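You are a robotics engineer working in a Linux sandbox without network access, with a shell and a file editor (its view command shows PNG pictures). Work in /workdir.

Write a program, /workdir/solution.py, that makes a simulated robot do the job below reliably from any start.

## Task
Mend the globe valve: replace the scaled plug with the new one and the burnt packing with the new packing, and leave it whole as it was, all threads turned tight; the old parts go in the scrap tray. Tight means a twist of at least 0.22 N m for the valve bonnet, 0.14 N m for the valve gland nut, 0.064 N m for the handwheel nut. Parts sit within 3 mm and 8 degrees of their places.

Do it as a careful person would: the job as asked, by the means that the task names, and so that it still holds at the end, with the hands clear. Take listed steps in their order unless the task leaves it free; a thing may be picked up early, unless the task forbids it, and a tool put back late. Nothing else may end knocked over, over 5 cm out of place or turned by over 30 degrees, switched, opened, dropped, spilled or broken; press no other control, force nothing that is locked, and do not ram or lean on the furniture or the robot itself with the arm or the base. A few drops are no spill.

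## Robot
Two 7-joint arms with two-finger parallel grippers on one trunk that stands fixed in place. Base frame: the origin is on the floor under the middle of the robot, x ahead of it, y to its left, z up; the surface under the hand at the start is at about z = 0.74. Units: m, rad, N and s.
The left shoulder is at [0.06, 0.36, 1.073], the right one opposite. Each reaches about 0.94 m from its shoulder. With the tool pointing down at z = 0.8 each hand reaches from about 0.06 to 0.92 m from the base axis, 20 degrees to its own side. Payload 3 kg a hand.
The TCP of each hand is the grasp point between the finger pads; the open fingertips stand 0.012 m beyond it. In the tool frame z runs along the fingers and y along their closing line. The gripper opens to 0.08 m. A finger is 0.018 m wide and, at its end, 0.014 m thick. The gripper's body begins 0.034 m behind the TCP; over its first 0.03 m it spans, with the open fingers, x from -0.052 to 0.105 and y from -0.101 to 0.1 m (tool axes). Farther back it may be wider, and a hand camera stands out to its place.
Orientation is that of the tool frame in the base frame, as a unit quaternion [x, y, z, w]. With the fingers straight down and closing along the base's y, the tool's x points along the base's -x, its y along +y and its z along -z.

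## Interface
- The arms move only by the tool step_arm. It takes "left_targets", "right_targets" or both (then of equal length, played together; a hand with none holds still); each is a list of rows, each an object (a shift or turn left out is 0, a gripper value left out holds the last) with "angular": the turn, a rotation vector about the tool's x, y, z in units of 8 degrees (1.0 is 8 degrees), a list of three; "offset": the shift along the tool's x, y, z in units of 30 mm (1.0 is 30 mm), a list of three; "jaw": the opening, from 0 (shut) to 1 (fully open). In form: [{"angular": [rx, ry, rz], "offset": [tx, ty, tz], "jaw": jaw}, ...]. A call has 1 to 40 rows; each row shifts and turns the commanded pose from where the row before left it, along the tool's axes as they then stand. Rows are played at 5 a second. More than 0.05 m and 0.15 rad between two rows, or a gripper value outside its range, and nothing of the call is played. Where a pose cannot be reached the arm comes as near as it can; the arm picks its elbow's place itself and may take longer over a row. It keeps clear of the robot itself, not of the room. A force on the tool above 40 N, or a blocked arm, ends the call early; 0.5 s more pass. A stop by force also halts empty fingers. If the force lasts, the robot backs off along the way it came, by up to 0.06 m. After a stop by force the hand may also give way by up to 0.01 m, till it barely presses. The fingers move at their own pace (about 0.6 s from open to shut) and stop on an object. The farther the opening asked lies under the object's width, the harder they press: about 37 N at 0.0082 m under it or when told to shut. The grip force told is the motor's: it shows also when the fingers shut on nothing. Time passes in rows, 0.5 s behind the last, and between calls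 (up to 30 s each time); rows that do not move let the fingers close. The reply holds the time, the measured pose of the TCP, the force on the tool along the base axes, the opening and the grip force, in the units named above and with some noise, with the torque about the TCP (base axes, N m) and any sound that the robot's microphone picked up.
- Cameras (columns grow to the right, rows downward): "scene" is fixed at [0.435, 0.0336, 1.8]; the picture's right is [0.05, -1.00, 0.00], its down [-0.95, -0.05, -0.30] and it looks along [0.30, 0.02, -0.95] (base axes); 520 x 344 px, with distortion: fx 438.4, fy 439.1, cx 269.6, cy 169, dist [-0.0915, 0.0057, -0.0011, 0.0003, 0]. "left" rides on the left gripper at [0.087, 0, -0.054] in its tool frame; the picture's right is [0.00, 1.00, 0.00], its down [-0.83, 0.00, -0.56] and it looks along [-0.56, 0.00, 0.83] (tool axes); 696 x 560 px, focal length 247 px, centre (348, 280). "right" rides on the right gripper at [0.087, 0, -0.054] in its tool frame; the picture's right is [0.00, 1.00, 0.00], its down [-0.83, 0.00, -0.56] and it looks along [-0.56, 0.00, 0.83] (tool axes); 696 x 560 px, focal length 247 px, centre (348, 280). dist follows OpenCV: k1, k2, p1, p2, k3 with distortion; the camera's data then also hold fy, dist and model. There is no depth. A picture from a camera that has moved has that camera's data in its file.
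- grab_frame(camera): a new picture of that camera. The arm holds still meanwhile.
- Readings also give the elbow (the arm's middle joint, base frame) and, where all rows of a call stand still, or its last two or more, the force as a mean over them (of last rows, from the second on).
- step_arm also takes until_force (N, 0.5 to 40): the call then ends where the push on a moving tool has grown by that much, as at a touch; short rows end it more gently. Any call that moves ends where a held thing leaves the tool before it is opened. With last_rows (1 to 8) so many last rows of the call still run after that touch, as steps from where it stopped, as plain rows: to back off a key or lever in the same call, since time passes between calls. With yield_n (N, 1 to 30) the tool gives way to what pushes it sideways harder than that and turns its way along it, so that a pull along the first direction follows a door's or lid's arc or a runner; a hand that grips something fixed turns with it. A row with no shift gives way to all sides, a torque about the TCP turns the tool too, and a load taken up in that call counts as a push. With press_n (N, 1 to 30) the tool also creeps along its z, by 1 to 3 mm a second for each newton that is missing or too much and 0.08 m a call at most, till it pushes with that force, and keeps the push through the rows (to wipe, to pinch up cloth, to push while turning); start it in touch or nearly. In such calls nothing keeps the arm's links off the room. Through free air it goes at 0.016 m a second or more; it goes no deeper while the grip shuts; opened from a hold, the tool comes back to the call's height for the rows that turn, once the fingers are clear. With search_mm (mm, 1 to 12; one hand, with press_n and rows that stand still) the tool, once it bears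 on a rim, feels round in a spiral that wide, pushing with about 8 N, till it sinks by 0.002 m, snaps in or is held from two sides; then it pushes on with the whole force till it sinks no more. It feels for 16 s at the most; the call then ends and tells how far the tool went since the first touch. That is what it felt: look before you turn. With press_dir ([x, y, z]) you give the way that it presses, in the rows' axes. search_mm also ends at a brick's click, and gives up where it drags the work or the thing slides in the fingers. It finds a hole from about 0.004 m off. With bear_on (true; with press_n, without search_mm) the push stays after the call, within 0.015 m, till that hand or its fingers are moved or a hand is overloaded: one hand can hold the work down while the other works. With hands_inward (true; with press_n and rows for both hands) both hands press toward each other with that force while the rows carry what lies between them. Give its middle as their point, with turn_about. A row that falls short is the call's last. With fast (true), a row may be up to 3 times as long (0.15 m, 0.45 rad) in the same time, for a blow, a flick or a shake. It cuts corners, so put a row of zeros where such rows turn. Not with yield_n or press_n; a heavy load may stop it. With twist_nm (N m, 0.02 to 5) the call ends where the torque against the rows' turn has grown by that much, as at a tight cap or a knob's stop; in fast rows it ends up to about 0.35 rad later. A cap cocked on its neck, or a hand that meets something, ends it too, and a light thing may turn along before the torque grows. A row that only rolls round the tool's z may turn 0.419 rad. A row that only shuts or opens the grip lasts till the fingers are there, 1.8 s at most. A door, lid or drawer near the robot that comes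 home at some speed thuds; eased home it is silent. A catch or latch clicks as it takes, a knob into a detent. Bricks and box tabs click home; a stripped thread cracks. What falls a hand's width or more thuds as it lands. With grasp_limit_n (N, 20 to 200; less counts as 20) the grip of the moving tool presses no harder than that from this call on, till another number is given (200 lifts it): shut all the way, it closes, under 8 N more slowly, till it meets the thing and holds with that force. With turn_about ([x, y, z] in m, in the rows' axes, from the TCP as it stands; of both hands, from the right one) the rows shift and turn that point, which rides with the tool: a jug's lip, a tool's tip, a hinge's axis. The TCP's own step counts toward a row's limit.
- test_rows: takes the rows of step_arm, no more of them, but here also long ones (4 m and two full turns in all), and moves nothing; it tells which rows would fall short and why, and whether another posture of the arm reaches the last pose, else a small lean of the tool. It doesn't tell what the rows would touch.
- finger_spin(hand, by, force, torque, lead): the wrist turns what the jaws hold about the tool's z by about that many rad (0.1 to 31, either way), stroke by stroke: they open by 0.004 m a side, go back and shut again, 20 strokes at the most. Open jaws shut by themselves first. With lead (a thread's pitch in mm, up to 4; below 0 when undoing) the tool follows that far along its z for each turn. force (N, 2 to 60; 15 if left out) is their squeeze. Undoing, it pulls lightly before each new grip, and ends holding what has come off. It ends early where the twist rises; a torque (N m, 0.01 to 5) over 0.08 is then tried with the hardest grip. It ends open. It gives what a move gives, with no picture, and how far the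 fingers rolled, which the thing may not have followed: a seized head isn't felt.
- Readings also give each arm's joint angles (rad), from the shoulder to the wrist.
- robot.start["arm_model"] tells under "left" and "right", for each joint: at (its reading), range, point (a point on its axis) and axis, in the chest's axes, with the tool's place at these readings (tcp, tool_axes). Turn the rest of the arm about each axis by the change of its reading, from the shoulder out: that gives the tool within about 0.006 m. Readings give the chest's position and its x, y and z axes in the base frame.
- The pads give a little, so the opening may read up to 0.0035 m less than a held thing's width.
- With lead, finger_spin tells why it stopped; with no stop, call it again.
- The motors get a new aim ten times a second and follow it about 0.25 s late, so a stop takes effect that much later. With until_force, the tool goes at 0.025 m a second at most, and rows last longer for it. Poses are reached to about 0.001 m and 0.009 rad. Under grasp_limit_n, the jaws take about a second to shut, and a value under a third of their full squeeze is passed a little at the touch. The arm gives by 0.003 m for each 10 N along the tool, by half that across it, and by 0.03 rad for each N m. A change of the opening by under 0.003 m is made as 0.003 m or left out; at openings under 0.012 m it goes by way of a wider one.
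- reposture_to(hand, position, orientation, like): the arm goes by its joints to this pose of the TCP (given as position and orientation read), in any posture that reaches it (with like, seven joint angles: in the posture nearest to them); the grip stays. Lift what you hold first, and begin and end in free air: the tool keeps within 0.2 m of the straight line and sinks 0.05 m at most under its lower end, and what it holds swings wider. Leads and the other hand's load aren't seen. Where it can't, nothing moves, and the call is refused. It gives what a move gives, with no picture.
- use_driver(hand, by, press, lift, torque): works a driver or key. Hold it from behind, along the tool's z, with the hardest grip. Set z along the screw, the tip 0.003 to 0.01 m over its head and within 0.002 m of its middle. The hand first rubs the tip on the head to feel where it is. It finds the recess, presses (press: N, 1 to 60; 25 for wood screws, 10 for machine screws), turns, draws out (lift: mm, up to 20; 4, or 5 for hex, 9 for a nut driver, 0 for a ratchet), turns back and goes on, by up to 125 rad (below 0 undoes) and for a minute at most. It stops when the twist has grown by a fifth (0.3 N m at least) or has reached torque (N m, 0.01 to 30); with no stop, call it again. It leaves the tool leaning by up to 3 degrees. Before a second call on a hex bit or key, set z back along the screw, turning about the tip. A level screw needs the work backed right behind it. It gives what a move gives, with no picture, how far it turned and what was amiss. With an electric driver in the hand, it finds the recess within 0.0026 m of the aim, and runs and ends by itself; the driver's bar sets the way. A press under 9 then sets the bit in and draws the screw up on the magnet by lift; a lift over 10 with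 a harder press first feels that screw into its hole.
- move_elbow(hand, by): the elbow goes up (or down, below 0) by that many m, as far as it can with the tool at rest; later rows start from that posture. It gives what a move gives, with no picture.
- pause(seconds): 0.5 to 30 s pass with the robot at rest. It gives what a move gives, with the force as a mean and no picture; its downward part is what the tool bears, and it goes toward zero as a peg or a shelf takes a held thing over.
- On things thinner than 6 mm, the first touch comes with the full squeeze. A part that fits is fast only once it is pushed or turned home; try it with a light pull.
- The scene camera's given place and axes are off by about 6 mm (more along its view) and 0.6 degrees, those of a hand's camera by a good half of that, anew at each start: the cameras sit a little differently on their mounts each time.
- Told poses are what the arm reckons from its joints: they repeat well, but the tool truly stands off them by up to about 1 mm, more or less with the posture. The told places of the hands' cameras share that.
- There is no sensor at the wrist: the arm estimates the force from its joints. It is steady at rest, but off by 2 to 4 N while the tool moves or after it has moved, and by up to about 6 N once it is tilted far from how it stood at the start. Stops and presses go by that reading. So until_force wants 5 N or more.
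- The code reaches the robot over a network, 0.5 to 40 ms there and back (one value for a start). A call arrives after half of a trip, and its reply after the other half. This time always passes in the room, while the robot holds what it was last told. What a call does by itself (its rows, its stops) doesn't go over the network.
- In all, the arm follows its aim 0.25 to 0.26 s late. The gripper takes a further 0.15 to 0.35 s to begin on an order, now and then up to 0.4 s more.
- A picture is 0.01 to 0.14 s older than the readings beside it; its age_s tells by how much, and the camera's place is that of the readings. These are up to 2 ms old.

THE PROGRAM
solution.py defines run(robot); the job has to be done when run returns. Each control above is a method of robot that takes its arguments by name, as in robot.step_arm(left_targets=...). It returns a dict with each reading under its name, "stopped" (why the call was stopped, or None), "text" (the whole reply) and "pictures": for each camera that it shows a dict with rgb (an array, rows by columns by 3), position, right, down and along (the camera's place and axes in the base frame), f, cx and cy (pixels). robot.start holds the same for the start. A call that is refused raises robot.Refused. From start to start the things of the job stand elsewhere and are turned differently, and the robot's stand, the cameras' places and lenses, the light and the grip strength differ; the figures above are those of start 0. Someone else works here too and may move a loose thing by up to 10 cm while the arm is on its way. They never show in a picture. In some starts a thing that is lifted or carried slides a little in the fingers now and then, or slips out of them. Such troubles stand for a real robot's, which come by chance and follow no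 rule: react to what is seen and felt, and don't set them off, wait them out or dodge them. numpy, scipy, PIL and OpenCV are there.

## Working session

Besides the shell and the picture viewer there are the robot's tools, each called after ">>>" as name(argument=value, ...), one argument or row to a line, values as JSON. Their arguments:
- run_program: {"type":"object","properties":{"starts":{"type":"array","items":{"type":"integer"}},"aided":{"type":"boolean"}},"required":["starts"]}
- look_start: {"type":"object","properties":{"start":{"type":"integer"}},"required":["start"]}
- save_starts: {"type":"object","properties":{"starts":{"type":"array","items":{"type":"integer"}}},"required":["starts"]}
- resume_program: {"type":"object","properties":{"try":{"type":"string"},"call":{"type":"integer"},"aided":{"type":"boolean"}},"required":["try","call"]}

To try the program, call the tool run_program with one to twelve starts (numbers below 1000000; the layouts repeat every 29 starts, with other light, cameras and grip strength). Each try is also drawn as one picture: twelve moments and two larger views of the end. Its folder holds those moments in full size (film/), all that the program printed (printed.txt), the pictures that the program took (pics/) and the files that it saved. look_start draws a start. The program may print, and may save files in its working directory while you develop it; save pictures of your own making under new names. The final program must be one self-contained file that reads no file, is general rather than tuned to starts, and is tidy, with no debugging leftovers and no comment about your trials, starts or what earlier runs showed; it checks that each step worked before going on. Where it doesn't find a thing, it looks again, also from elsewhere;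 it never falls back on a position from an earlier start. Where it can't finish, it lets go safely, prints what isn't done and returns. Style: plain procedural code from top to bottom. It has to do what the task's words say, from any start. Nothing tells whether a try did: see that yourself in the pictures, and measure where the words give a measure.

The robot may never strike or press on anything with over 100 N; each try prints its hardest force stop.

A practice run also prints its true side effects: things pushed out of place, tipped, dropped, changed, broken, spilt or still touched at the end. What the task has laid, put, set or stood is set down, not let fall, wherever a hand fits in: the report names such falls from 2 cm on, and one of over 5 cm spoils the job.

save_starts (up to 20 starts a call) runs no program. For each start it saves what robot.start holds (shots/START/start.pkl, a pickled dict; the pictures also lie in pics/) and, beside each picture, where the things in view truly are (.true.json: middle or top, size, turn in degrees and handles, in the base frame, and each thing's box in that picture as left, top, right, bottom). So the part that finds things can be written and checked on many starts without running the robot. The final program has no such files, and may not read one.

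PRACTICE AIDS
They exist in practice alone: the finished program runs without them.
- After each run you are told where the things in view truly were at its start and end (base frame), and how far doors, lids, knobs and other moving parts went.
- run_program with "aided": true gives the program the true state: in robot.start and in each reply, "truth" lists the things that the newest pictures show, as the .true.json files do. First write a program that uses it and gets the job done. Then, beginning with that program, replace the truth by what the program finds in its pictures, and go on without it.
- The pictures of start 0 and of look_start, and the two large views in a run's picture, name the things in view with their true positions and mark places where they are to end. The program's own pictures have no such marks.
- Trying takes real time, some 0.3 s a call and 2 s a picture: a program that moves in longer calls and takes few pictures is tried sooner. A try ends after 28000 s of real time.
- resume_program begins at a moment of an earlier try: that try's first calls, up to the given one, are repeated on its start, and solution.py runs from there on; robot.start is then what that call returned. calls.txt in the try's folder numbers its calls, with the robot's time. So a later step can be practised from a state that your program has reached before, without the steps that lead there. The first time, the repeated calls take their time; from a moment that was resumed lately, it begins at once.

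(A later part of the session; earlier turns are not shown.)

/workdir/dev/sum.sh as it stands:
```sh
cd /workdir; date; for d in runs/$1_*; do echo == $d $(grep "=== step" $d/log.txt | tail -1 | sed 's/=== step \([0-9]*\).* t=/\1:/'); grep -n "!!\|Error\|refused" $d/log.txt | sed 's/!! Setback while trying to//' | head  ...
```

```bash
cd /workdir; sh dev/sum.sh 035 5; echo; sed -n '/=== step 10/,$p' runs/035_start18/log.txt | grep -v "^END" | cut -c1-190 | head -52
```

```text
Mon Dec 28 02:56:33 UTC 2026
== runs/035_start1 18:765
409: fit the new packing: the new packing has moved.
695:!! The valve is mended.
== runs/035_start12 12:658
481: fit the new plug: the new plug did not go home.
544: fit the new packing: there is no way to take hold of the new packing.
556: fit the new packing: there is no way to take hold of the new packing.
567: fit the new packing: there is no way to take hold of the new packing.
578: fit the new packing: there is no way to take hold of the new packing.
== runs/035_start18 10:461
385: fit the new plug: the new plug slipped in the fingers.
426: fit the new plug: the new plug is not where it was.
472: fit the new plug: the new plug has moved.
484: fit the new plug: the new plug is not where it was.
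530: fit the new plug: the new plug is not where it was.
== runs/035_start20 18:822
169: take off the gland nut: the gland slipped in the fingers.
733:!! The valve is mended.
== runs/035_start24 18:830
176: take off the gland nut: the gland slipped in the fingers.
727:!! The valve is mended.
== runs/035_start25 18:825
96: take off the handwheel nut: the nut slipped in the fingers.
486: fit the new packing: the new packing did not go home.
750:!! The valve is mended.

=== step 10 fit the new plug call=323 t=461
> fetch new plug t=461
  #324 [463] r step n=3  p=[ 0.7539 -0.3609  0.9693] yaw=-0 t=0 d=[-0.1 -0.1 -0.7] F=[0.6, -0.6, -1.1] Mz=-0.04 w=0.0292 q3=-0.4 q7=-0.1
  #325 [464] r step n=1  p=[ 0.7541 -0.3611  1.0295] yaw=-0 t=0 d=[ 0.1 -0.3 -0.5] F=[1.4, -0.3, -1.5] Mz=0.0 w=0.0292 q3=-0.4 q7=-0.1
  #327 [466] r step n=6  p=[ 0.4212 -0.3996  1.1023] yaw=0 t=0 d=[ 1.1  0.4 -0.6] F=[-0.4, -1.5, 0.1] Mz=-0.08 w=0.0292 q3=-0.4 q7=0.1
 > pick_up left new plug -0.07138651857664291 0.0 t=466
   #329 [467] l repo n=0  p=[0.42   0.4002 1.1025] yaw=0 t=0 d=[-0.1  0.2 -0.4] F=[-0.1, -0.5, -0.2] Mz=0.01 w=0.0796 q3=0.4 q7=-0.3
   #331 [470] l step n=8  p=[0.8303 0.3056 0.9718] yaw=-4 t=0 d=[0.1 0.7 1.8] F=[0.1, -0.6, -1.0] Mz=-0.22 w=0.0294 q3=0.4 q7=0.1
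   #332 [471] l step n=3  p=[0.8309 0.3047 0.8388] yaw=-4 t=0 d=[ 0.7 -0.2  1.8] F=[-0.2, -2.1, 0.2] Mz=-0.15 w=0.0294 q3=0.4 q7=0.2
   #334 pic left
@L new plug True [0.63] err=[ 0.1 -0.4  0. ] tilt=0/0 0.74
   #335 [473] l step n=1  p=[0.8314 0.3057 0.8079] yaw=-4 t=0 d=[0.3 0.1 0.9] F=[-0.2, -0.9, -0.4] Mz=0.06 w=0.0294 q3=0.4 q7=0.2
   #336 [474] l step n=5 {'until_force': 6} p=[0.8315 0.306  0.788 ] yaw=-4 t=0 d=[0.4 0.4 1. ] F=[-0.4, -1.6, 0.1] Mz=-0.04 w=0.0294 q3=0.4 q7=0.2
   #337 [476] l step n=1  p=[0.8315 0.306  0.788 ] yaw=-4 t=0 d=[0.4 0.4 1. ] F=[-0.3, -1.7, 0.1] Mz=-0.04 w=0.0108 q3=0.4 q7=0.2
   #338 [476] l step n=1  p=[0.8312 0.3059 0.818 ] yaw=-4 t=0 d=[0.1 0.3 1. ] F=[-0.1, -0.3, 0.1] Mz=0.13 w=0.0108 q3=0.4 q7=0.2
 > set_down left t=476
   #340 pic left
@g new plug [ 0.4  0.  48. ] err=[-0.1  0.2 -0.5] tilt=0/0
@G new plug [ 0.2  0.  47.6] 0.2 err=[ 0.1  0.1 -0.1] tilt=0/0
   #342 [479] l step n=4  p=[0.8315 0.3055 0.9699] yaw=-4 t=0 d=[ 0.4 -0.1 -0.1] F=[0.0, -0.6, -0.9] Mz=0.02 w=0.0108 q3=0.4 q7=0.1
   #344 [482] l step n=10  p=[ 0.5641 -0.0293  0.9706] yaw=-38 t=0 d=[-0.   0.9  0.6] F=[-0.7, -0.3, -0.5] Mz=-0.06 w=0.0108 q3=0.8 q7=0.3
   #345 [483] l step n=4  p=[ 0.5644 -0.0299  0.8055] yaw=-38 t=0 d=[ 0.3  0.3 -0.1] F=[0.8, -0.9, -0.8] Mz=-0.02 w=0.0108 q3=0.6 q7=0.4
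   #346 [486] l step n=13 {'until_force': 6} p=[ 0.5645 -0.0303  0.7879] yaw=-38 t=0 d=[ 0.4 -0.1  8.3] F=[-1.3, -0.8, 0.0] Mz=0.0 w=0.0108 q3=0.6 q7=0.4
        | stopped in row 11 (left hand): touch
   #347 [487] l step n=1  p=[ 0.5644 -0.0303  0.7878] yaw=-38 t=0 d=[ 0.3 -0.1 -0.1] F=[-1.3, -0.8, -0.3] Mz=0.0 w=0.029 q3=0.6 q7=0.4
   #348 [488] l step n=1  p=[ 0.5646 -0.0298  0.8379] yaw=-38 t=0 d=[ 0.5  0.4 -0.2] F=[1.1, -1.0, -0.5] Mz=-0.06 w=0.029 q3=0.6 q7=0.3
   #350 pic left
@L new plug True [0.68] err=[-0.6 -1.4 -0. ] tilt=0/0 0.74
  #351 [492] l step n=3  p=[ 0.5645 -0.0301  0.9697] yaw=-38 t=0 d=[ 0.4  0.1 -0.3] F=[-1.2, -1.0, -1.4] Mz=-0.14 w=0.029 q3=0.7 q7=0.2
  #352 [493] l step n=1  p=[ 0.5638 -0.031   1.0306] yaw=-38 t=0 d=[-0.3 -0.8  0.6] F=[-0.2, -1.5, -0.5] Mz=-0.06 w=0.029 q3=0.8 q7=0.2
  #354 [493] l step n=1  p=[ 0.5646 -0.0295  1.0502] yaw=-38 t=0 d=[0.5 0.7 0.2] F=[-0.7, -1.8, -1.8] Mz=-0.05 w=0.029 q3=0.8 q7=0.2
  #355 [495] l repo n=0  p=[ 0.5643 -0.0304  1.0498] yaw=-38 t=0 d=[ 0.2 -0.2 -0.2] F=[0.5, -0.6, -0.9] Mz=-0.13 w=0.029 q3=-0.0 q7=-0.0
  #357 [498] l step n=8  p=[0.4195 0.4    1.1031] yaw=0 t=0 d=[-0.6  0.   0.2] F=[0.5, -1.0, -0.8] Mz=0.03 w=0.029 q3=-0.3 q7=0.1
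 > pick_up right new plug 0.5789032837774459 0.0 t=498
   #360 [500] r step n=7  p=[ 0.5645 -0.032   0.9703] yaw=33 t=0 d=[ 0.1 -1.6  0.3] F=[-1.5, -0.1, 0.4] Mz=0.02 w=0.0292 q3=-0.1 q7=-0.0
   #361 [502] r step n=3  p=[ 0.5633 -0.0303  0.8367] yaw=33 t=0 d=[-1.1  0.1 -0.3] F=[1.0, -2.1, -0.7] Mz=0.01 w=0.0292 q3=-0.1 q7=-0.1
   #363 pic right
@L new plug True [0.67] err=[-0.8 -0.8 -0. ] tilt=0/0 0.74
   #364 [504] r step n=1  p=[ 0.5634 -0.0293  0.8067] yaw=33 t=0 d=[-0.8  0.5 -0.3] F=[-0.1, -0.1, 0.8] Mz=0.04 w=0.0292 q3=-0.1 q7=-0.1
   #365 [506] r step n=5 {'until_force': 6} p=[ 0.5636 -0.0294  0.7868] yaw=33 t=0 d=[-0.6  0.4 -0.2] F=[-0.6, -0.3, 0.4] Mz=0.09 w=0.0292 q3=-0.1 q7=-0.1
   #366 [507] r step n=1  p=[ 0.5637 -0.0294  0.7868] yaw=33 t=0 d=[-0.5  0.4 -0.2] F=[-0.5, -0.4, 0.3] Mz=0.08 w=0.011 q3=-0.1 q7=-0.1
   #367 [508] r step n=1  p=[ 0.5638 -0.0293  0.8165] yaw=33 t=0 d=[-0.4  0.5 -0.5] F=[-1.4, -0.7, -2.3] Mz=0.02 w=0.011 q3=-0.1 q7=-0.1
> lower_onto right 0.048 0.082 0.38080287367891147 t=508
  #368 [509] r step n=4  p=[ 0.5638 -0.0301  0.9698] yaw=33 t=0 d=[-0.4 -0.3 -0.2] F=[-1.6, -0.1, -0.2] Mz=0.04 w=0.0 q3=-0.1 q7=-0.0
       | heard: thud
       | stopped in row 4 (right hand): the held thing left the tool; the commanded pose is now the measured one
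 < Setback lower_onto the new plug slipped in the fingers
!! Setback while trying to fit the new plug: the new plug slipped in the fingers.
> make_safe t=509
  #369 [510] r step n=1  p=[ 0.5637 -0.0298  0.9696] yaw=33 t=0 d=[-0.1  0.3 -0.2] F=[-1.4, 0.1, -0.1] Mz=0.04 w=0.0179 q3=-0.1 q7=-0.0
 > release_wheel t=510
> search new plug t=510
```

```bash
cd /workdir; sed -n '/=== step 12/,$p' runs/035_start12/log.txt | grep -v "^END" | cut -c1-190 | head -14; grep "^@[PL] new pack" runs/035_start12/log.txt | head -3;  for s in 1 24 25 20; do echo == $s; grep "^@[gGH]" runs/035_start$s/log.txt | sed 's/  */ /g; s/tilt=//' | awk '/^@g/{a=$0; sub(/.*err=/,"",a); next} /^@G/{print $0, "before", a; next} {printf "%s; ", $0}' | cut -c1-170 | tail -12; done
```

```text
=== step 12 fit the new packing call=529 t=658
> fetch new packing t=658
 < Setback fetch there is no way to take hold of the new packing
!! Setback while trying to fit the new packing: there is no way to take hold of the new packing.
> make_safe t=658
 > release_wheel t=658
> search new packing t=658
  #530 [660] r step n=2  p=[ 0.7334 -0.0698  1.0301] yaw=23 t=0 d=[ 0.3 -0.3  0.1] F=[3.0, -0.8, -1.2] Mz=0.04 w=0.0801 q3=0.2 q7=0.1
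  #532 [662] r step n=8  p=[ 0.4212 -0.4     1.1028] yaw=0 t=0 d=[1.2 0.1 0. ] F=[1.2, -1.1, -1.8] Mz=-0.01 w=0.0801 q3=-0.1 q7=-0.1
  #534 [665] l step n=8  p=[0.7782 0.1442 0.9696] yaw=-17 t=0 d=[-0.  -0.5 -0.4] F=[0.6, -2.7, -0.9] Mz=-0.17 w=0.0798 q3=-0.2 q7=-0.1
  #535 [667] l step n=3  p=[0.7788 0.1435 0.8192] yaw=-17 t=0 d=[ 0.6 -1.2 -0.8] F=[0.4, -1.2, -1.6] Mz=-0.14 w=0.0798 q3=-0.2 q7=-0.1
  #537 pic left
@L new packing True [0.51, 0.14, 0.48, 0.03] err=[  42.5 -123.5    0.1] tilt=96/90 0.74
> fetch new packing t=668
@P new packing [(0.43, 0.883, 0.227, 0), (0.37, 0.891, -0.17, 90), (0.28, 0.906, 0.072, 0), (0.26, 0.904, -0.061, 90)]
@L new packing False [0.49, 0.49, 0.12]
@L new packing False [0.17, 0.21]
== 1
@G follower [-1.2 0. 16.9] 0.2 err=[ 1.6 1.5 -2.5] 0/0 before [-0.1 0.5 0.2] 0/0
@G old packing [-2. 0. 19.5] 0.1 err=[ 3.1 0.4 -2.5] 0/0 before [ 0.5 0. -0.5] 0/0
@G spindle [ 0.5 0. 66.7] 0.0 err=[ 0.7 0.4 -1.4] 0/0 before [ 1. 0.6 -0.1] 0/0
@G old plug [-0.6 0. 46. ] -4.1 err=[-2.1 -0.1 1.8] 4/0 before [-0.8 0.1 0.3] 0/0
@G new plug [-0.1 0. 45.5] -4.1 err=[-1.5 -1. 0.9] 4/0 before [ 0.2 0. -0.5] 0/0
@H new plug 1.9 None 1.9; @G spindle [ 0.2 0. 65.4] 0.4 err=[-0.5 0.6 -0.2] 0/0 before [-0.1 0.8 -0.2] 0/0
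@H spindle 1.9 None 1.9; @G new packing [-4.1 -0. 17. ] 0.0 err=[ 3.8 -1.8 -4. ] 0/0 before [ 0.2 0.5 -0.2] 0/0
@H new packing 1.9 None 1.9; @G follower [ 1.5 0. 12.6] 0.2 err=[-0.8 -0.1 0.9] 0/0 before [-0.1 0.3 0.2] 0/0
@H follower -0.9 None -0.9; @G gland [ 0.6 0. 32.2] -1.2 err=[-1. -0.9 1.2] 1/0 before [ 0.5 -0. 0.2] 0/0
@H gland -0.2 None -0.2; @G wheel [ 0.2 0. 13.5] 0.2 err=[-0.1 -0.1 0.1] 0/0 before [0.6 0.3 0.3] 0/0
@H wheel -0.2 None -0.2; @H washer -0.2 None -0.2; @G nut [ 0.1 0. 13.3] -0.1 err=[ 0.4 0.3 -0.5] 0/0 before [ 0.4 0.3 -0.5] 0/0
@H nut 1.2 None 1.2; 
== 24
@G old packing [-3.8 0. 19.7] 0.2 err=[ 3.9 0.6 -3.1] 0/0 before [ 0.3 -0.3 -0.2] 0/0
@G spindle [ 1.1 0. 64.6] 0.6 err=[-0.3 0.5 0. ] 1/0 before [ 0. 0.7 -0.3] 0/0
@G old plug [-0.9 0. 47.4] -0.1 err=[-0.4 0.2 -0.6] 0/0 before [-1.3 -0.1 -0.4] 0/0
@G new plug [-37.6 0. 23.3] -68.2 err=[ 0.9 -2.7 0.8] 77/78 before [ 1.4 -4.5 -0.1] 79/78
@G new plug [-1.7 0. 47.7] -1.2 err=[ 1. 0.9 -1.1] 1/0 before [-0.5 0.1 0.3] 0/0
@H new plug 1.9 None 1.9; @G spindle [ 1. 0. 64.4] 0.7 err=[-0.4 -0.4 -0.1] 1/0 before [-0.5 -0.4 -0.5] 0/0
@H spindle 1.9 None 1.9; @G new packing [-1.8 0. 14.8] -0.2 err=[ 0.9 0.4 -1. ] 0/0 before [-0.8 -0.6 0.4] 0/0
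@H new packing 1.9 None 1.9; @G follower [-5.2 0. 16.6] -0.0 err=[ 2.7 2.4 -3.4] 0/0 before [-1. 0.2 0. ] 0/0
@H follower -0.2 None -0.2; @G gland [-0.5 0. 33.2] -0.6 err=[ 0.3 0.3 -0.3] 1/0 before [ 0.1 0.2 -0.1] 0/0
@H gland 0.5 None 0.5; @G wheel [-0.1 0. 12.7] -0.8 err=[-0.9 -0.4 0.8] 1/0 before [-0.5 -0.2 0.2] 0/0
@H wheel -0.2 None -0.2; @H washer -0.2 None -0.2; @G nut [-0. 0. 13.3] 0.1 err=[-0.5 0.4 -0.1] 0/0 before [-0.5 0.4 -0.1] 0/0
@H nut 0.5 None 0.5; 
== 25
@G old plug [-0.1 0. 45. ] -3.9 err=[-2.8 0.7 1.5] 4/0 before [-1.5 0.8 -0.3] 0/0
@G new plug [-39.5 0. 21.6] -69.0 err=[-0.5 -0.5 -0.3] 78/78 before [-0.4 -0.2 0.2] 78/78
@G new plug [-2.6 0. 47.1] -1.1 err=[ 0.2 0.6 -0.3] 1/0 before [-0.3 0.3 0.4] 0/0
@H new plug 2.6 None 2.6; @G spindle [-0.1 0. 64.9] 0.1 err=[-0.5 0.6 -0.4] 0/0 before [-0.1 0.7 -0.2] 0/0
@H spindle 1.9 None 1.9; @G new packing [-1.8 0. 14.6] -0.2 err=[ 1.1 1.4 -1.7] 0/0 before [-0.7 0.5 -0.2] 0/0
@H new packing 3.3 None 3.3; @G new packing [-1.2 0. 18. ] -0.2 err=[ 0.3 1.1 -0.6] 0/0 before [-0.4 0.7 3. ] 0/0
@G new packing [-3.4 0. 16.5] 0.1 err=[ 3.2 2.1 -3.4] 0/0 before [-0.1 0.4 -0.3] 0/0
@H new packing 1.2 None 1.2; @G follower [-0.6 0. 16.2] 0.4 err=[ 1.9 2. -3.3] 0/0 before [-0.9 0.6 -0.6] 0/0
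@H follower 1.9 None 1.9; @G gland [ 1.4 0. 32.1] -0.6 err=[-1.8 -0.2 1.5] 1/1 before [-0.6 0.4 0.4] 0/1
@H gland 1.9 None 1.9; @G wheel [ 0.7 0. 14.1] 0.4 err=[-1.3 0.1 -0.5] 0/0 before [-1.1 0.2 0. ] 0/0
@H wheel -0.2 None -0.2; @H washer 1.2 None 1.2; @G nut [ 0.2 0. 13.4] -0.1 err=[-0.2 1. -0.3] 0/0 before [-0.2 1. -0.3] 0/0
@H nut 1.2 None 1.2; 
== 20
@G spindle [ 1.6 0. 63. ] 0.6 err=[-1.3 -0.4 1.2] 1/0 before [-0.5 0.1 -0.3] 0/0
@G old plug [-0.3 0. 46.8] 0.1 err=[-0.1 -0.2 0.5] 0/0 before [-0.9 -0.4 0.2] 0/0
@G new plug [-0.9 0. 47.6] -0.8 err=[ 0.1 -0.8 -1.4] 1/1 before [-1.3 -0. -0.5] 0/1
@H new plug 2.6 None 2.6; @G spindle [-0. 0. 64.2] -0.4 err=[-0.6 -0.5 -0.1] 0/0 before [ 0.1 -0. -0.2] 0/0
@H spindle 1.9 None 1.9; @G new packing [-1.2 0. 6. ] -73.9 err=[1.2 1.5 1.2] 92/90 before [-0.4 -1.3 -0.3] 92/90
@G new packing [-3.3 0. 9.1] -68.0 err=[-1. 0.3 -0.5] 94/90 before [-0.7 0.1 -0.6] 94/90
@G new packing [-2.8 0. 15. ] 0.2 err=[ 1.8 1.5 -1.2] 0/0 before [-0.4 0.2 0. ] 0/0
@H new packing 2.6 None 2.6; @G follower [ 0.4 0. 12.7] 0.2 err=[-0.9 -0.6 0.8] 0/0 before [-0.7 -0.5 0. ] 0/0
@H follower 1.9 None 1.9; @G gland [ 0.5 0. 32.3] -0.6 err=[-1.1 0. 1. ] 0/0 before [-0.5 0.4 0. ] 0/0
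@H gland 1.9 None 1.9; @G wheel [ 0.8 0. 12.7] -0.3 err=[-0.6 0.1 1.4] 0/0 before [0.1 0.5 0.2] 0/0
@H wheel 1.2 None 1.2; @H washer 0.5 None 0.5; @G nut [-0.1 0. 13.8] 0.1 err=[ 0.4 -0.2 0. ] 0/0 before [ 0.4 -0.2 0. ] 0/0
@H nut 0.5 None 0.5; 
```

```bash
cd /workdir; ls; wc -l src/*; cat src/a_head.py src/b_motion.py
```

```text
dev
pics
runs
shots
solution.py
src
src_truth
start0
  124 src/a_head.py
  226 src/b_motion.py
   82 src/c_room.py
  277 src/d_find.py
   95 src/d_search.py
  169 src/d_see.py
  229 src/e_handle.py
  241 src/f_valve.py
  172 src/g_job.py
  108 src/z_dev.py
 1723 total
"""Mends a globe valve: strips it, swaps its plug and packing, and builds it up again."""
import re

import cv2
import numpy as np
from scipy.optimize import least_squares
from scipy.spatial.transform import Rotation

TABLE = 0.74
SIDE = {'left': 1, 'right': -1}
OTHER = {'left': 'right', 'right': 'left'}
UP = np.array([0.0, 0.0, 1.0])
DOWN = np.diag([-1.0, 1.0, -1.0])
TURN = 2 * np.pi
TRAVEL = TABLE + 0.23
REACH = 0.79
FINGERTIP = 0.012
MAP_CELL = 0.002
FAINT = 0.015   # the slope of brightness, per pixel, at which an edge begins to count

# Metres. grip: the TCP over the part's foot; seat: the foot over the table in the whole valve.
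PARTS = {
    'nut': dict(tall=0.013, wide=0.017, jaws=0.016, grip=0.0145, seat=0.169, colour='brass'),
    'washer': dict(tall=0.004, wide=0.025, jaws=0.0245, grip=0.0125, seat=0.165, colour='blue'),
    'wheel': dict(tall=0.010, wide=0.056, jaws=0.0535, grip=0.013, seat=0.155, colour='red'),
    'gland': dict(tall=0.032, wide=0.029, jaws=0.0288, grip=0.033, seat=0.112, colour='brass'),
    'follower': dict(tall=0.009, wide=0.017, jaws=0.0166, grip=0.0135, seat=0.131, colour='steel'),
    'old packing': dict(tall=0.011, wide=0.017, jaws=0.0166, grip=0.0135, seat=0.120, colour='burnt'),
    'new packing': dict(tall=0.011, wide=0.017, jaws=0.0166, grip=0.0135, seat=0.120, colour='white'),
    'bonnet': dict(tall=0.048, wide=0.042, jaws=0.028, grip=0.040, seat=0.072, colour='copper'),
    'spindle': dict(tall=0.0915, wide=0.042, jaws=0.0099, grip=0.065, seat=0.084, colour='copper'),
    'old plug': dict(tall=0.050, wide=0.021, jaws=0.0112, grip=0.047, seat=0.048, colour='scale'),
    'new plug': dict(tall=0.050, wide=0.021, jaws=0.0112, grip=0.047, seat=0.048, colour='brass'),
}
REVERSIBLE = ('washer', 'follower', 'old packing', 'new packing')
# Half sections of the turned parts: radius and height in millimetres.
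PACKING = [(0, 0), (5.5, 0), (8.6, 0.3), (8.6, 10.7), (5.5, 11), (0, 11)]
PLUG = [(0, 0), (4, 0), (4, 8), (10.6, 14.5), (10.6, 17.7), (7.4, 20.5), (7.4, 34.5), (5.7, 35), (5.7, 49.5), (0, 50)]
SECTIONS = {
    'body': [(0, 72), (20.2, 72), (14.2, 75.5), (14.2, 82), (11.5, 82), (0, 82)],
    'bonnet': [(0, 0), (20.7, 0), (20.7, 15.6), (14.5, 21.2), (13.7, 39.5), (9.3, 40), (9.3, 47.5), (5.8, 48), (0, 48)],
    'spindle': [(0, 0), (4.9, 0), (4.9, 71.3), (2.3, 80), (2.3, 91), (0, 91.5)],
    'follower': [(0, 0), (5.7, 0), (8.5, 0.4), (8.5, 8.6), (5.7, 9), (0, 9)],
    'gland': [(0, 0), (14.6, 0.8), (14.6, 31), (5.6, 32), (0, 32)],
    'wheel': [(21, 2.7), (25.8, 0), (27.6, 2.9), (27.6, 7.2), (22.7, 10), (21, 7.3)],
    'washer': [(0, 0), (12.6, 0), (12.6, 3.7), (3, 4), (0, 4)],
    'nut': [(0, 0), (0, 3), (8.8, 3.2), (8.8, 13), (3.8, 13.2), (0, 13.2)],
    'old packing': PACKING, 'new packing': PACKING, 'old plug': PLUG, 'new plug': PLUG,
}
# Logarithms of brightness, red over green and green over blue, all against the table; then their spreads.
COLOURS = {
    'table': ((-0.1, 0, 0), (0.35, 0.06, 0.08)),
    'yellow': ((0.1, 0.23, 1.09), (0.6, 0.12, 0.3)),
    'brass': ((-0.2, 0.24, 0.68), (0.7, 0.1, 0.22)),
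    'copper': ((-0.6, 0.41, 0.52), (0.6, 0.12, 0.2)),
    'red': ((-0.8, 0.96, 0.07), (0.7, 0.3, 0.2)),
    'blue': ((-0.5, -0.42, -0.34), (0.6, 0.2, 0.2)),
    'burnt': ((-1.2, 0.12, 0.14), (0.45, 0.12, 0.17)),
    'scale': ((-0.7, 0.0, 0.2), (0.5, 0.08, 0.12)),
    'white': ((0.5, 0.03, 0.06), (0.28, 0.06, 0.09)),
    'steel': ((-0.1, 0.01, 0.02), (0.45, 0.06, 0.1)),
}
# Turns of each thread and its pitch.
THREADS = {'nut': (6, 0.0008), 'gland': (4, 0.0013), 'bonnet': (4, 0.0015)}
FLOORS = {'table': TABLE, 'tray': TABLE + 0.004, 'board': TABLE + 0.009}
TRAY_SIZE = np.array([0.12, 0.10])
LEAFLET_WIDTH = 0.42
PAD_SHIFT = np.array([-0.0004, 0, -0.0024])
BODY_TOP = 0.082
BONNET_LIFT = 0.006
BONNET_HANG = 0.013
SPINDLE_TIP = 0.1755
LOWEST_OVER_SPINDLE = SPINDLE_TIP - 0.032

link = {}       # the robot and its newest readings
aim = {}        # hand: pose as x, y, z, yaw and the two parts of its lean
command = {}    # hand: position and axes that the robot has been told to hold
held = {}       # hand: name, foot and axes of the part in the tool's frame
loose = {}      # name: foot, axes and floor of a part that is off the valve
lost = {}       # name: where a part that has to be looked for was last
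fitted = {}     # name: height of the foot over the table, for parts on the valve
cameras = {}    # hand: shift and turn of the camera on its mount, and the table's colour in it
scene = {}      # valve, tray, leaflet and the map of the bare table


class Setback(Exception):
    """A step did not work."""


class Caught(Setback):
    """A part would not come off the valve."""


# ---------------------------------------------------------------- where the parts are

def standing(name, height):
    """The heights on the valve of a part and of one that comes along with it."""
    riders = {'wheel': {'washer': height + PARTS['wheel']['tall']},
              'spindle': {'bonnet': height - PARTS['spindle']['seat'] + PARTS['bonnet']['seat'] + BONNET_LIFT}}
    return {name: height, **riders.get(name, {})}


def forget(name):
    loose.pop(name, None)
    lost.pop(name, None)
    for part in standing(name, 0.0):
        fitted.pop(part, None)


def lose(name, last):
    """Notes that a part has to be looked for, and where it was last."""
    forget(name)
    lost[name] = np.array([*last[:2], TABLE])


def rest_height(name):
    """Where a part belongs now; those on the bonnet stand higher till it is screwed home."""
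    raised = name in ('old packing', 'new packing', 'follower', 'gland') and 'bonnet' in fitted
    return PARTS[name]['seat'] + (fitted['bonnet'] - PARTS['bonnet']['seat'] if raised else 0.0)


def note_fitted(name, height):
    forget(name)
    fitted.update(standing(name, height))


# ---------------------------------------------------------------- poses and motion

def spin(angle):
    return Rotation.from_rotvec([0, 0, angle]).as_matrix()


def heading(angle):
    return np.array([np.cos(angle), np.sin(angle), 0.0])


def make_pose(point, yaw, tilt=0.0, toward=None):
    """Tool pose with this yaw, its fingers tilted from straight down toward a direction."""
    toward = yaw if toward is None else toward
    return np.array([*point, yaw, tilt * np.sin(toward), -tilt * np.cos(toward)])


def axes_of(pose):
    return Rotation.from_rotvec([pose[4], pose[5], 0]).as_matrix() @ spin(pose[3]) @ DOWN


def swing(start, end):
    """The shortest turn from one direction to another, as a rotation vector."""
    normal = np.cross(start, end)
    size = np.linalg.norm(normal)
    return normal / max(size, 1e-12) * np.arctan2(size, start @ end)


def pose_of(point, axes, near_yaw):
    lean = swing(-UP, axes[:, 2])
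    flat = Rotation.from_rotvec(-lean).as_matrix() @ axes @ DOWN
    yaw = near_yaw + wrap(np.arctan2(flat[1, 0], flat[0, 0]) - near_yaw)
    return np.array([*point, yaw, lean[0], lean[1]])


def wrap(angle, period=TURN):
    return (angle + period / 2) % period - period / 2


def shifted(pose, by):
    return np.array([*(pose[:3] + by), *pose[3:]])


def at_height(pose, z):
    return shifted(pose, UP * (z - pose[2]))


def reading(hand, name):
    return link['readings'][f'{hand}_{name}']


def tool(hand):
    return np.array(reading(hand, 'position')), Rotation.from_quat(reading(hand, 'orientation')).as_matrix()


def from_shoulder(hand, point):
    return np.asarray(point)[:2] - link['shoulder'][hand][:2]


def bearing(hand, point):
    x, y = from_shoulder(hand, point)
    return np.arctan2(y, x)


def distance(hand, point):
    return np.linalg.norm(from_shoulder(hand, point))


def mid_yaw(hand, point):
    """The yaw at which the wrist's last joint stands in the middle of its range."""
    return bearing(hand, point) + SIDE[hand] * np.mean(link['roll range'][hand])


def call(control, **arguments):
    try:
        reply = getattr(link['robot'], control)(**arguments)
    except link['robot'].Refused as refusal:
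        raise Setback(f'{control} was refused: {refusal}')
    if 'time' in reply:
        link['readings'] = reply
    return reply


def adopt_measured(hand):
    point, axes = tool(hand)
    aim[hand] = pose_of(point, axes, bearing(hand, point) + SIDE[hand] * reading(hand, 'joint angles')[6])
    command[hand] = point, axes


def plan(hand, poses, step, turn):
    """Rows through the poses, rounded as the robot rounds them, and where they end."""
    last, (point, axes), rows = aim[hand], command[hand], []
    for pose in poses:
        change = pose - last
        count = int(np.ceil(max(np.linalg.norm(change[:3]) / step, np.linalg.norm(change[3:]) / turn, 1) - 1e-6))
        for k in range(1, count + 1):
            between = last + change * k / count
            offset = np.round(axes.T @ (between[:3] - point), 4)
            angular = np.round(Rotation.from_matrix(axes.T @ axes_of(between)).as_rotvec(), 3)
            point, axes = point + axes @ offset, axes @ Rotation.from_rotvec(angular).as_matrix()
            rows.append({'offset': (offset / 0.03).tolist(), 'angular': (angular / np.radians(8)).tolist()})
        last = pose
    return rows, (point, axes)


def reachable(hand, *poses):
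    rows, _ = plan(hand, poses, 0.25, 0.5)
    try:
        return 'fall short' not in call('test_rows', **{hand + '_targets': rows[:40]})['text']
    except Setback:
        return False


def jaw_row(opening):
    return {'jaw': float(np.clip(opening / 0.08, 0, 1))}


def play(hand, rows, **options):
    """Plays rows. True if a touch that was asked for ended them; any other stop is a setback."""
    for first in range(0, len(rows), 40):
        reply = call('step_arm', **{hand + '_targets': rows[first:first + 40]}, **options)
        stopped = reply['stopped'] or ''
        short = 'out of reach' in reply['text']
        if stopped or short:
            break
    if short or (stopped and "row's line" not in reply['text']):
        adopt_measured(hand)
    if hand in held and reading(hand, 'opening') < 0.85 * held[hand]['width']:
        adopt_measured(hand)
        name = held.pop(hand)['name']
        lose(name, aim[hand])
        raise Setback(f'the {name} slipped in the fingers')
    if short or (stopped and 'until_force' not in options):
        raise Setback(f'the {hand} arm did not get through: {stopped or "out of reach"}')
    return bool(stopped)


def move(hand, *poses, step=0.045, turn=0.13, before=(), after=(), opening=None, **options):
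    rows, command[hand] = plan(hand, poses, step, turn)
    aim[hand] = poses[-1]
    if opening is not None:
        rows[0].update(jaw_row(opening))
    return play(hand, [*before, *rows, *after], **options)


def glide(hand, pose, opening=None):
    """A move through free air; it also trims away drift between the plan and the readings."""
    rolling = abs(pose[3] - aim[hand][3]) > 0.6
    step = 0.045 if hand in held else 0.06
    move(hand, pose, step=step, turn=0.3 if rolling else 0.18, opening=opening, fast=True)
    (point, axes), (seen_point, seen_axes) = command[hand], tool(hand)
    error = Rotation.from_matrix(seen_axes @ axes.T).as_rotvec()
    command[hand] = point + 0.1 * (seen_point - point), Rotation.from_rotvec(0.1 * error).as_matrix() @ axes


def feel(hand, pose, force=6, step=0.002):
    """Goes slowly and straight to a pose. True if it touched something on the way."""
    start = aim[hand]
    way = (pose - start)[:3] / max(np.linalg.norm((pose - start)[:3]), 1e-9)
    touched = move(hand, pose, step=step, until_force=force)
    if touched and aim[hand] is pose:
        back = way * (way @ (tool(hand)[0] - pose[:3]))
        aim[hand] = shifted(pose, back)
        command[hand] = command[hand][0] + back, command[hand][1]
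    return touched


def set_jaws(hand, opening):
    play(hand, [jaw_row(opening)])
    return reading(hand, 'opening')


def rise(hand):
    if aim[hand][2] < TRAVEL - 0.03:
        glide(hand, at_height(aim[hand], TRAVEL))


def reposture(hand, pose):
    """Goes by the joints to a place high over a pose, with the elbow over the line from shoulder to hand."""
    height, ahead = max(aim[hand][2], pose[2], TRAVEL + 0.08), bearing(hand, pose)
    if aim[hand][2] < height - 0.01 and reachable(hand, at_height(aim[hand], height)):
        glide(hand, at_height(aim[hand], height))
    call('reposture_to', hand=hand, position=[*pose[:2].tolist(), float(height)],
         orientation=Rotation.from_matrix(axes_of(pose)).as_quat().tolist(),
         like=np.array([-SIDE[hand] * ahead, 0.4, 0, 1.5, 0, 1.2, SIDE[hand] * (pose[3] - ahead)]).tolist())
    adopt_measured(hand)


def untwist(hand, limit=0.55):
    """Straightens an arm whose elbow has wandered sideways, if it can be done."""
    if abs(reading(hand, 'joint angles')[2]) > limit and hand not in held and np.hypot(*aim[hand][4:]) < 0.3:
        try:
            reposture(hand, aim[hand])
        except Setback as setback:
            print(f'The {hand} arm keeps its posture: {setback}.')


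def cross(hand, pose, opening=None):
    """A move high over the table; by the joints if the arm cannot follow the straight line."""
    untwist(hand)
    if not reachable(hand, pose):
        reposture(hand, pose)
    glide(hand, pose, opening)


def travel(hand, pose, opening=None):
    """Up, across and down to a pose, with the other arm out of the way."""
    go_home(OTHER[hand])
    link['home'].discard(hand)
    rise(hand)
    cross(hand, at_height(pose, max(pose[2], TRAVEL)), opening)
    if pose[2] < TRAVEL - 1e-4:
        glide(hand, pose)


def go_home(hand):
    """Takes a hand out of the other's way; with a part in it, it stays low over the table."""
    if hand not in link['home'] and hand != link['holding']:
        rise(hand)
        if hand in held:
            cross(hand, make_pose(scene['valve'] + [-0.17, 0.22 * SIDE[hand], 0.23], 0.0))
        else:
            glide(hand, at_height(aim[hand], max(aim[hand][2], TRAVEL + 0.06)))
            cross(hand, make_pose(link['shoulder'][hand] + [0.36, 0.04 * SIDE[hand], 0.03], 0.0))
        link['home'].add(hand)
```

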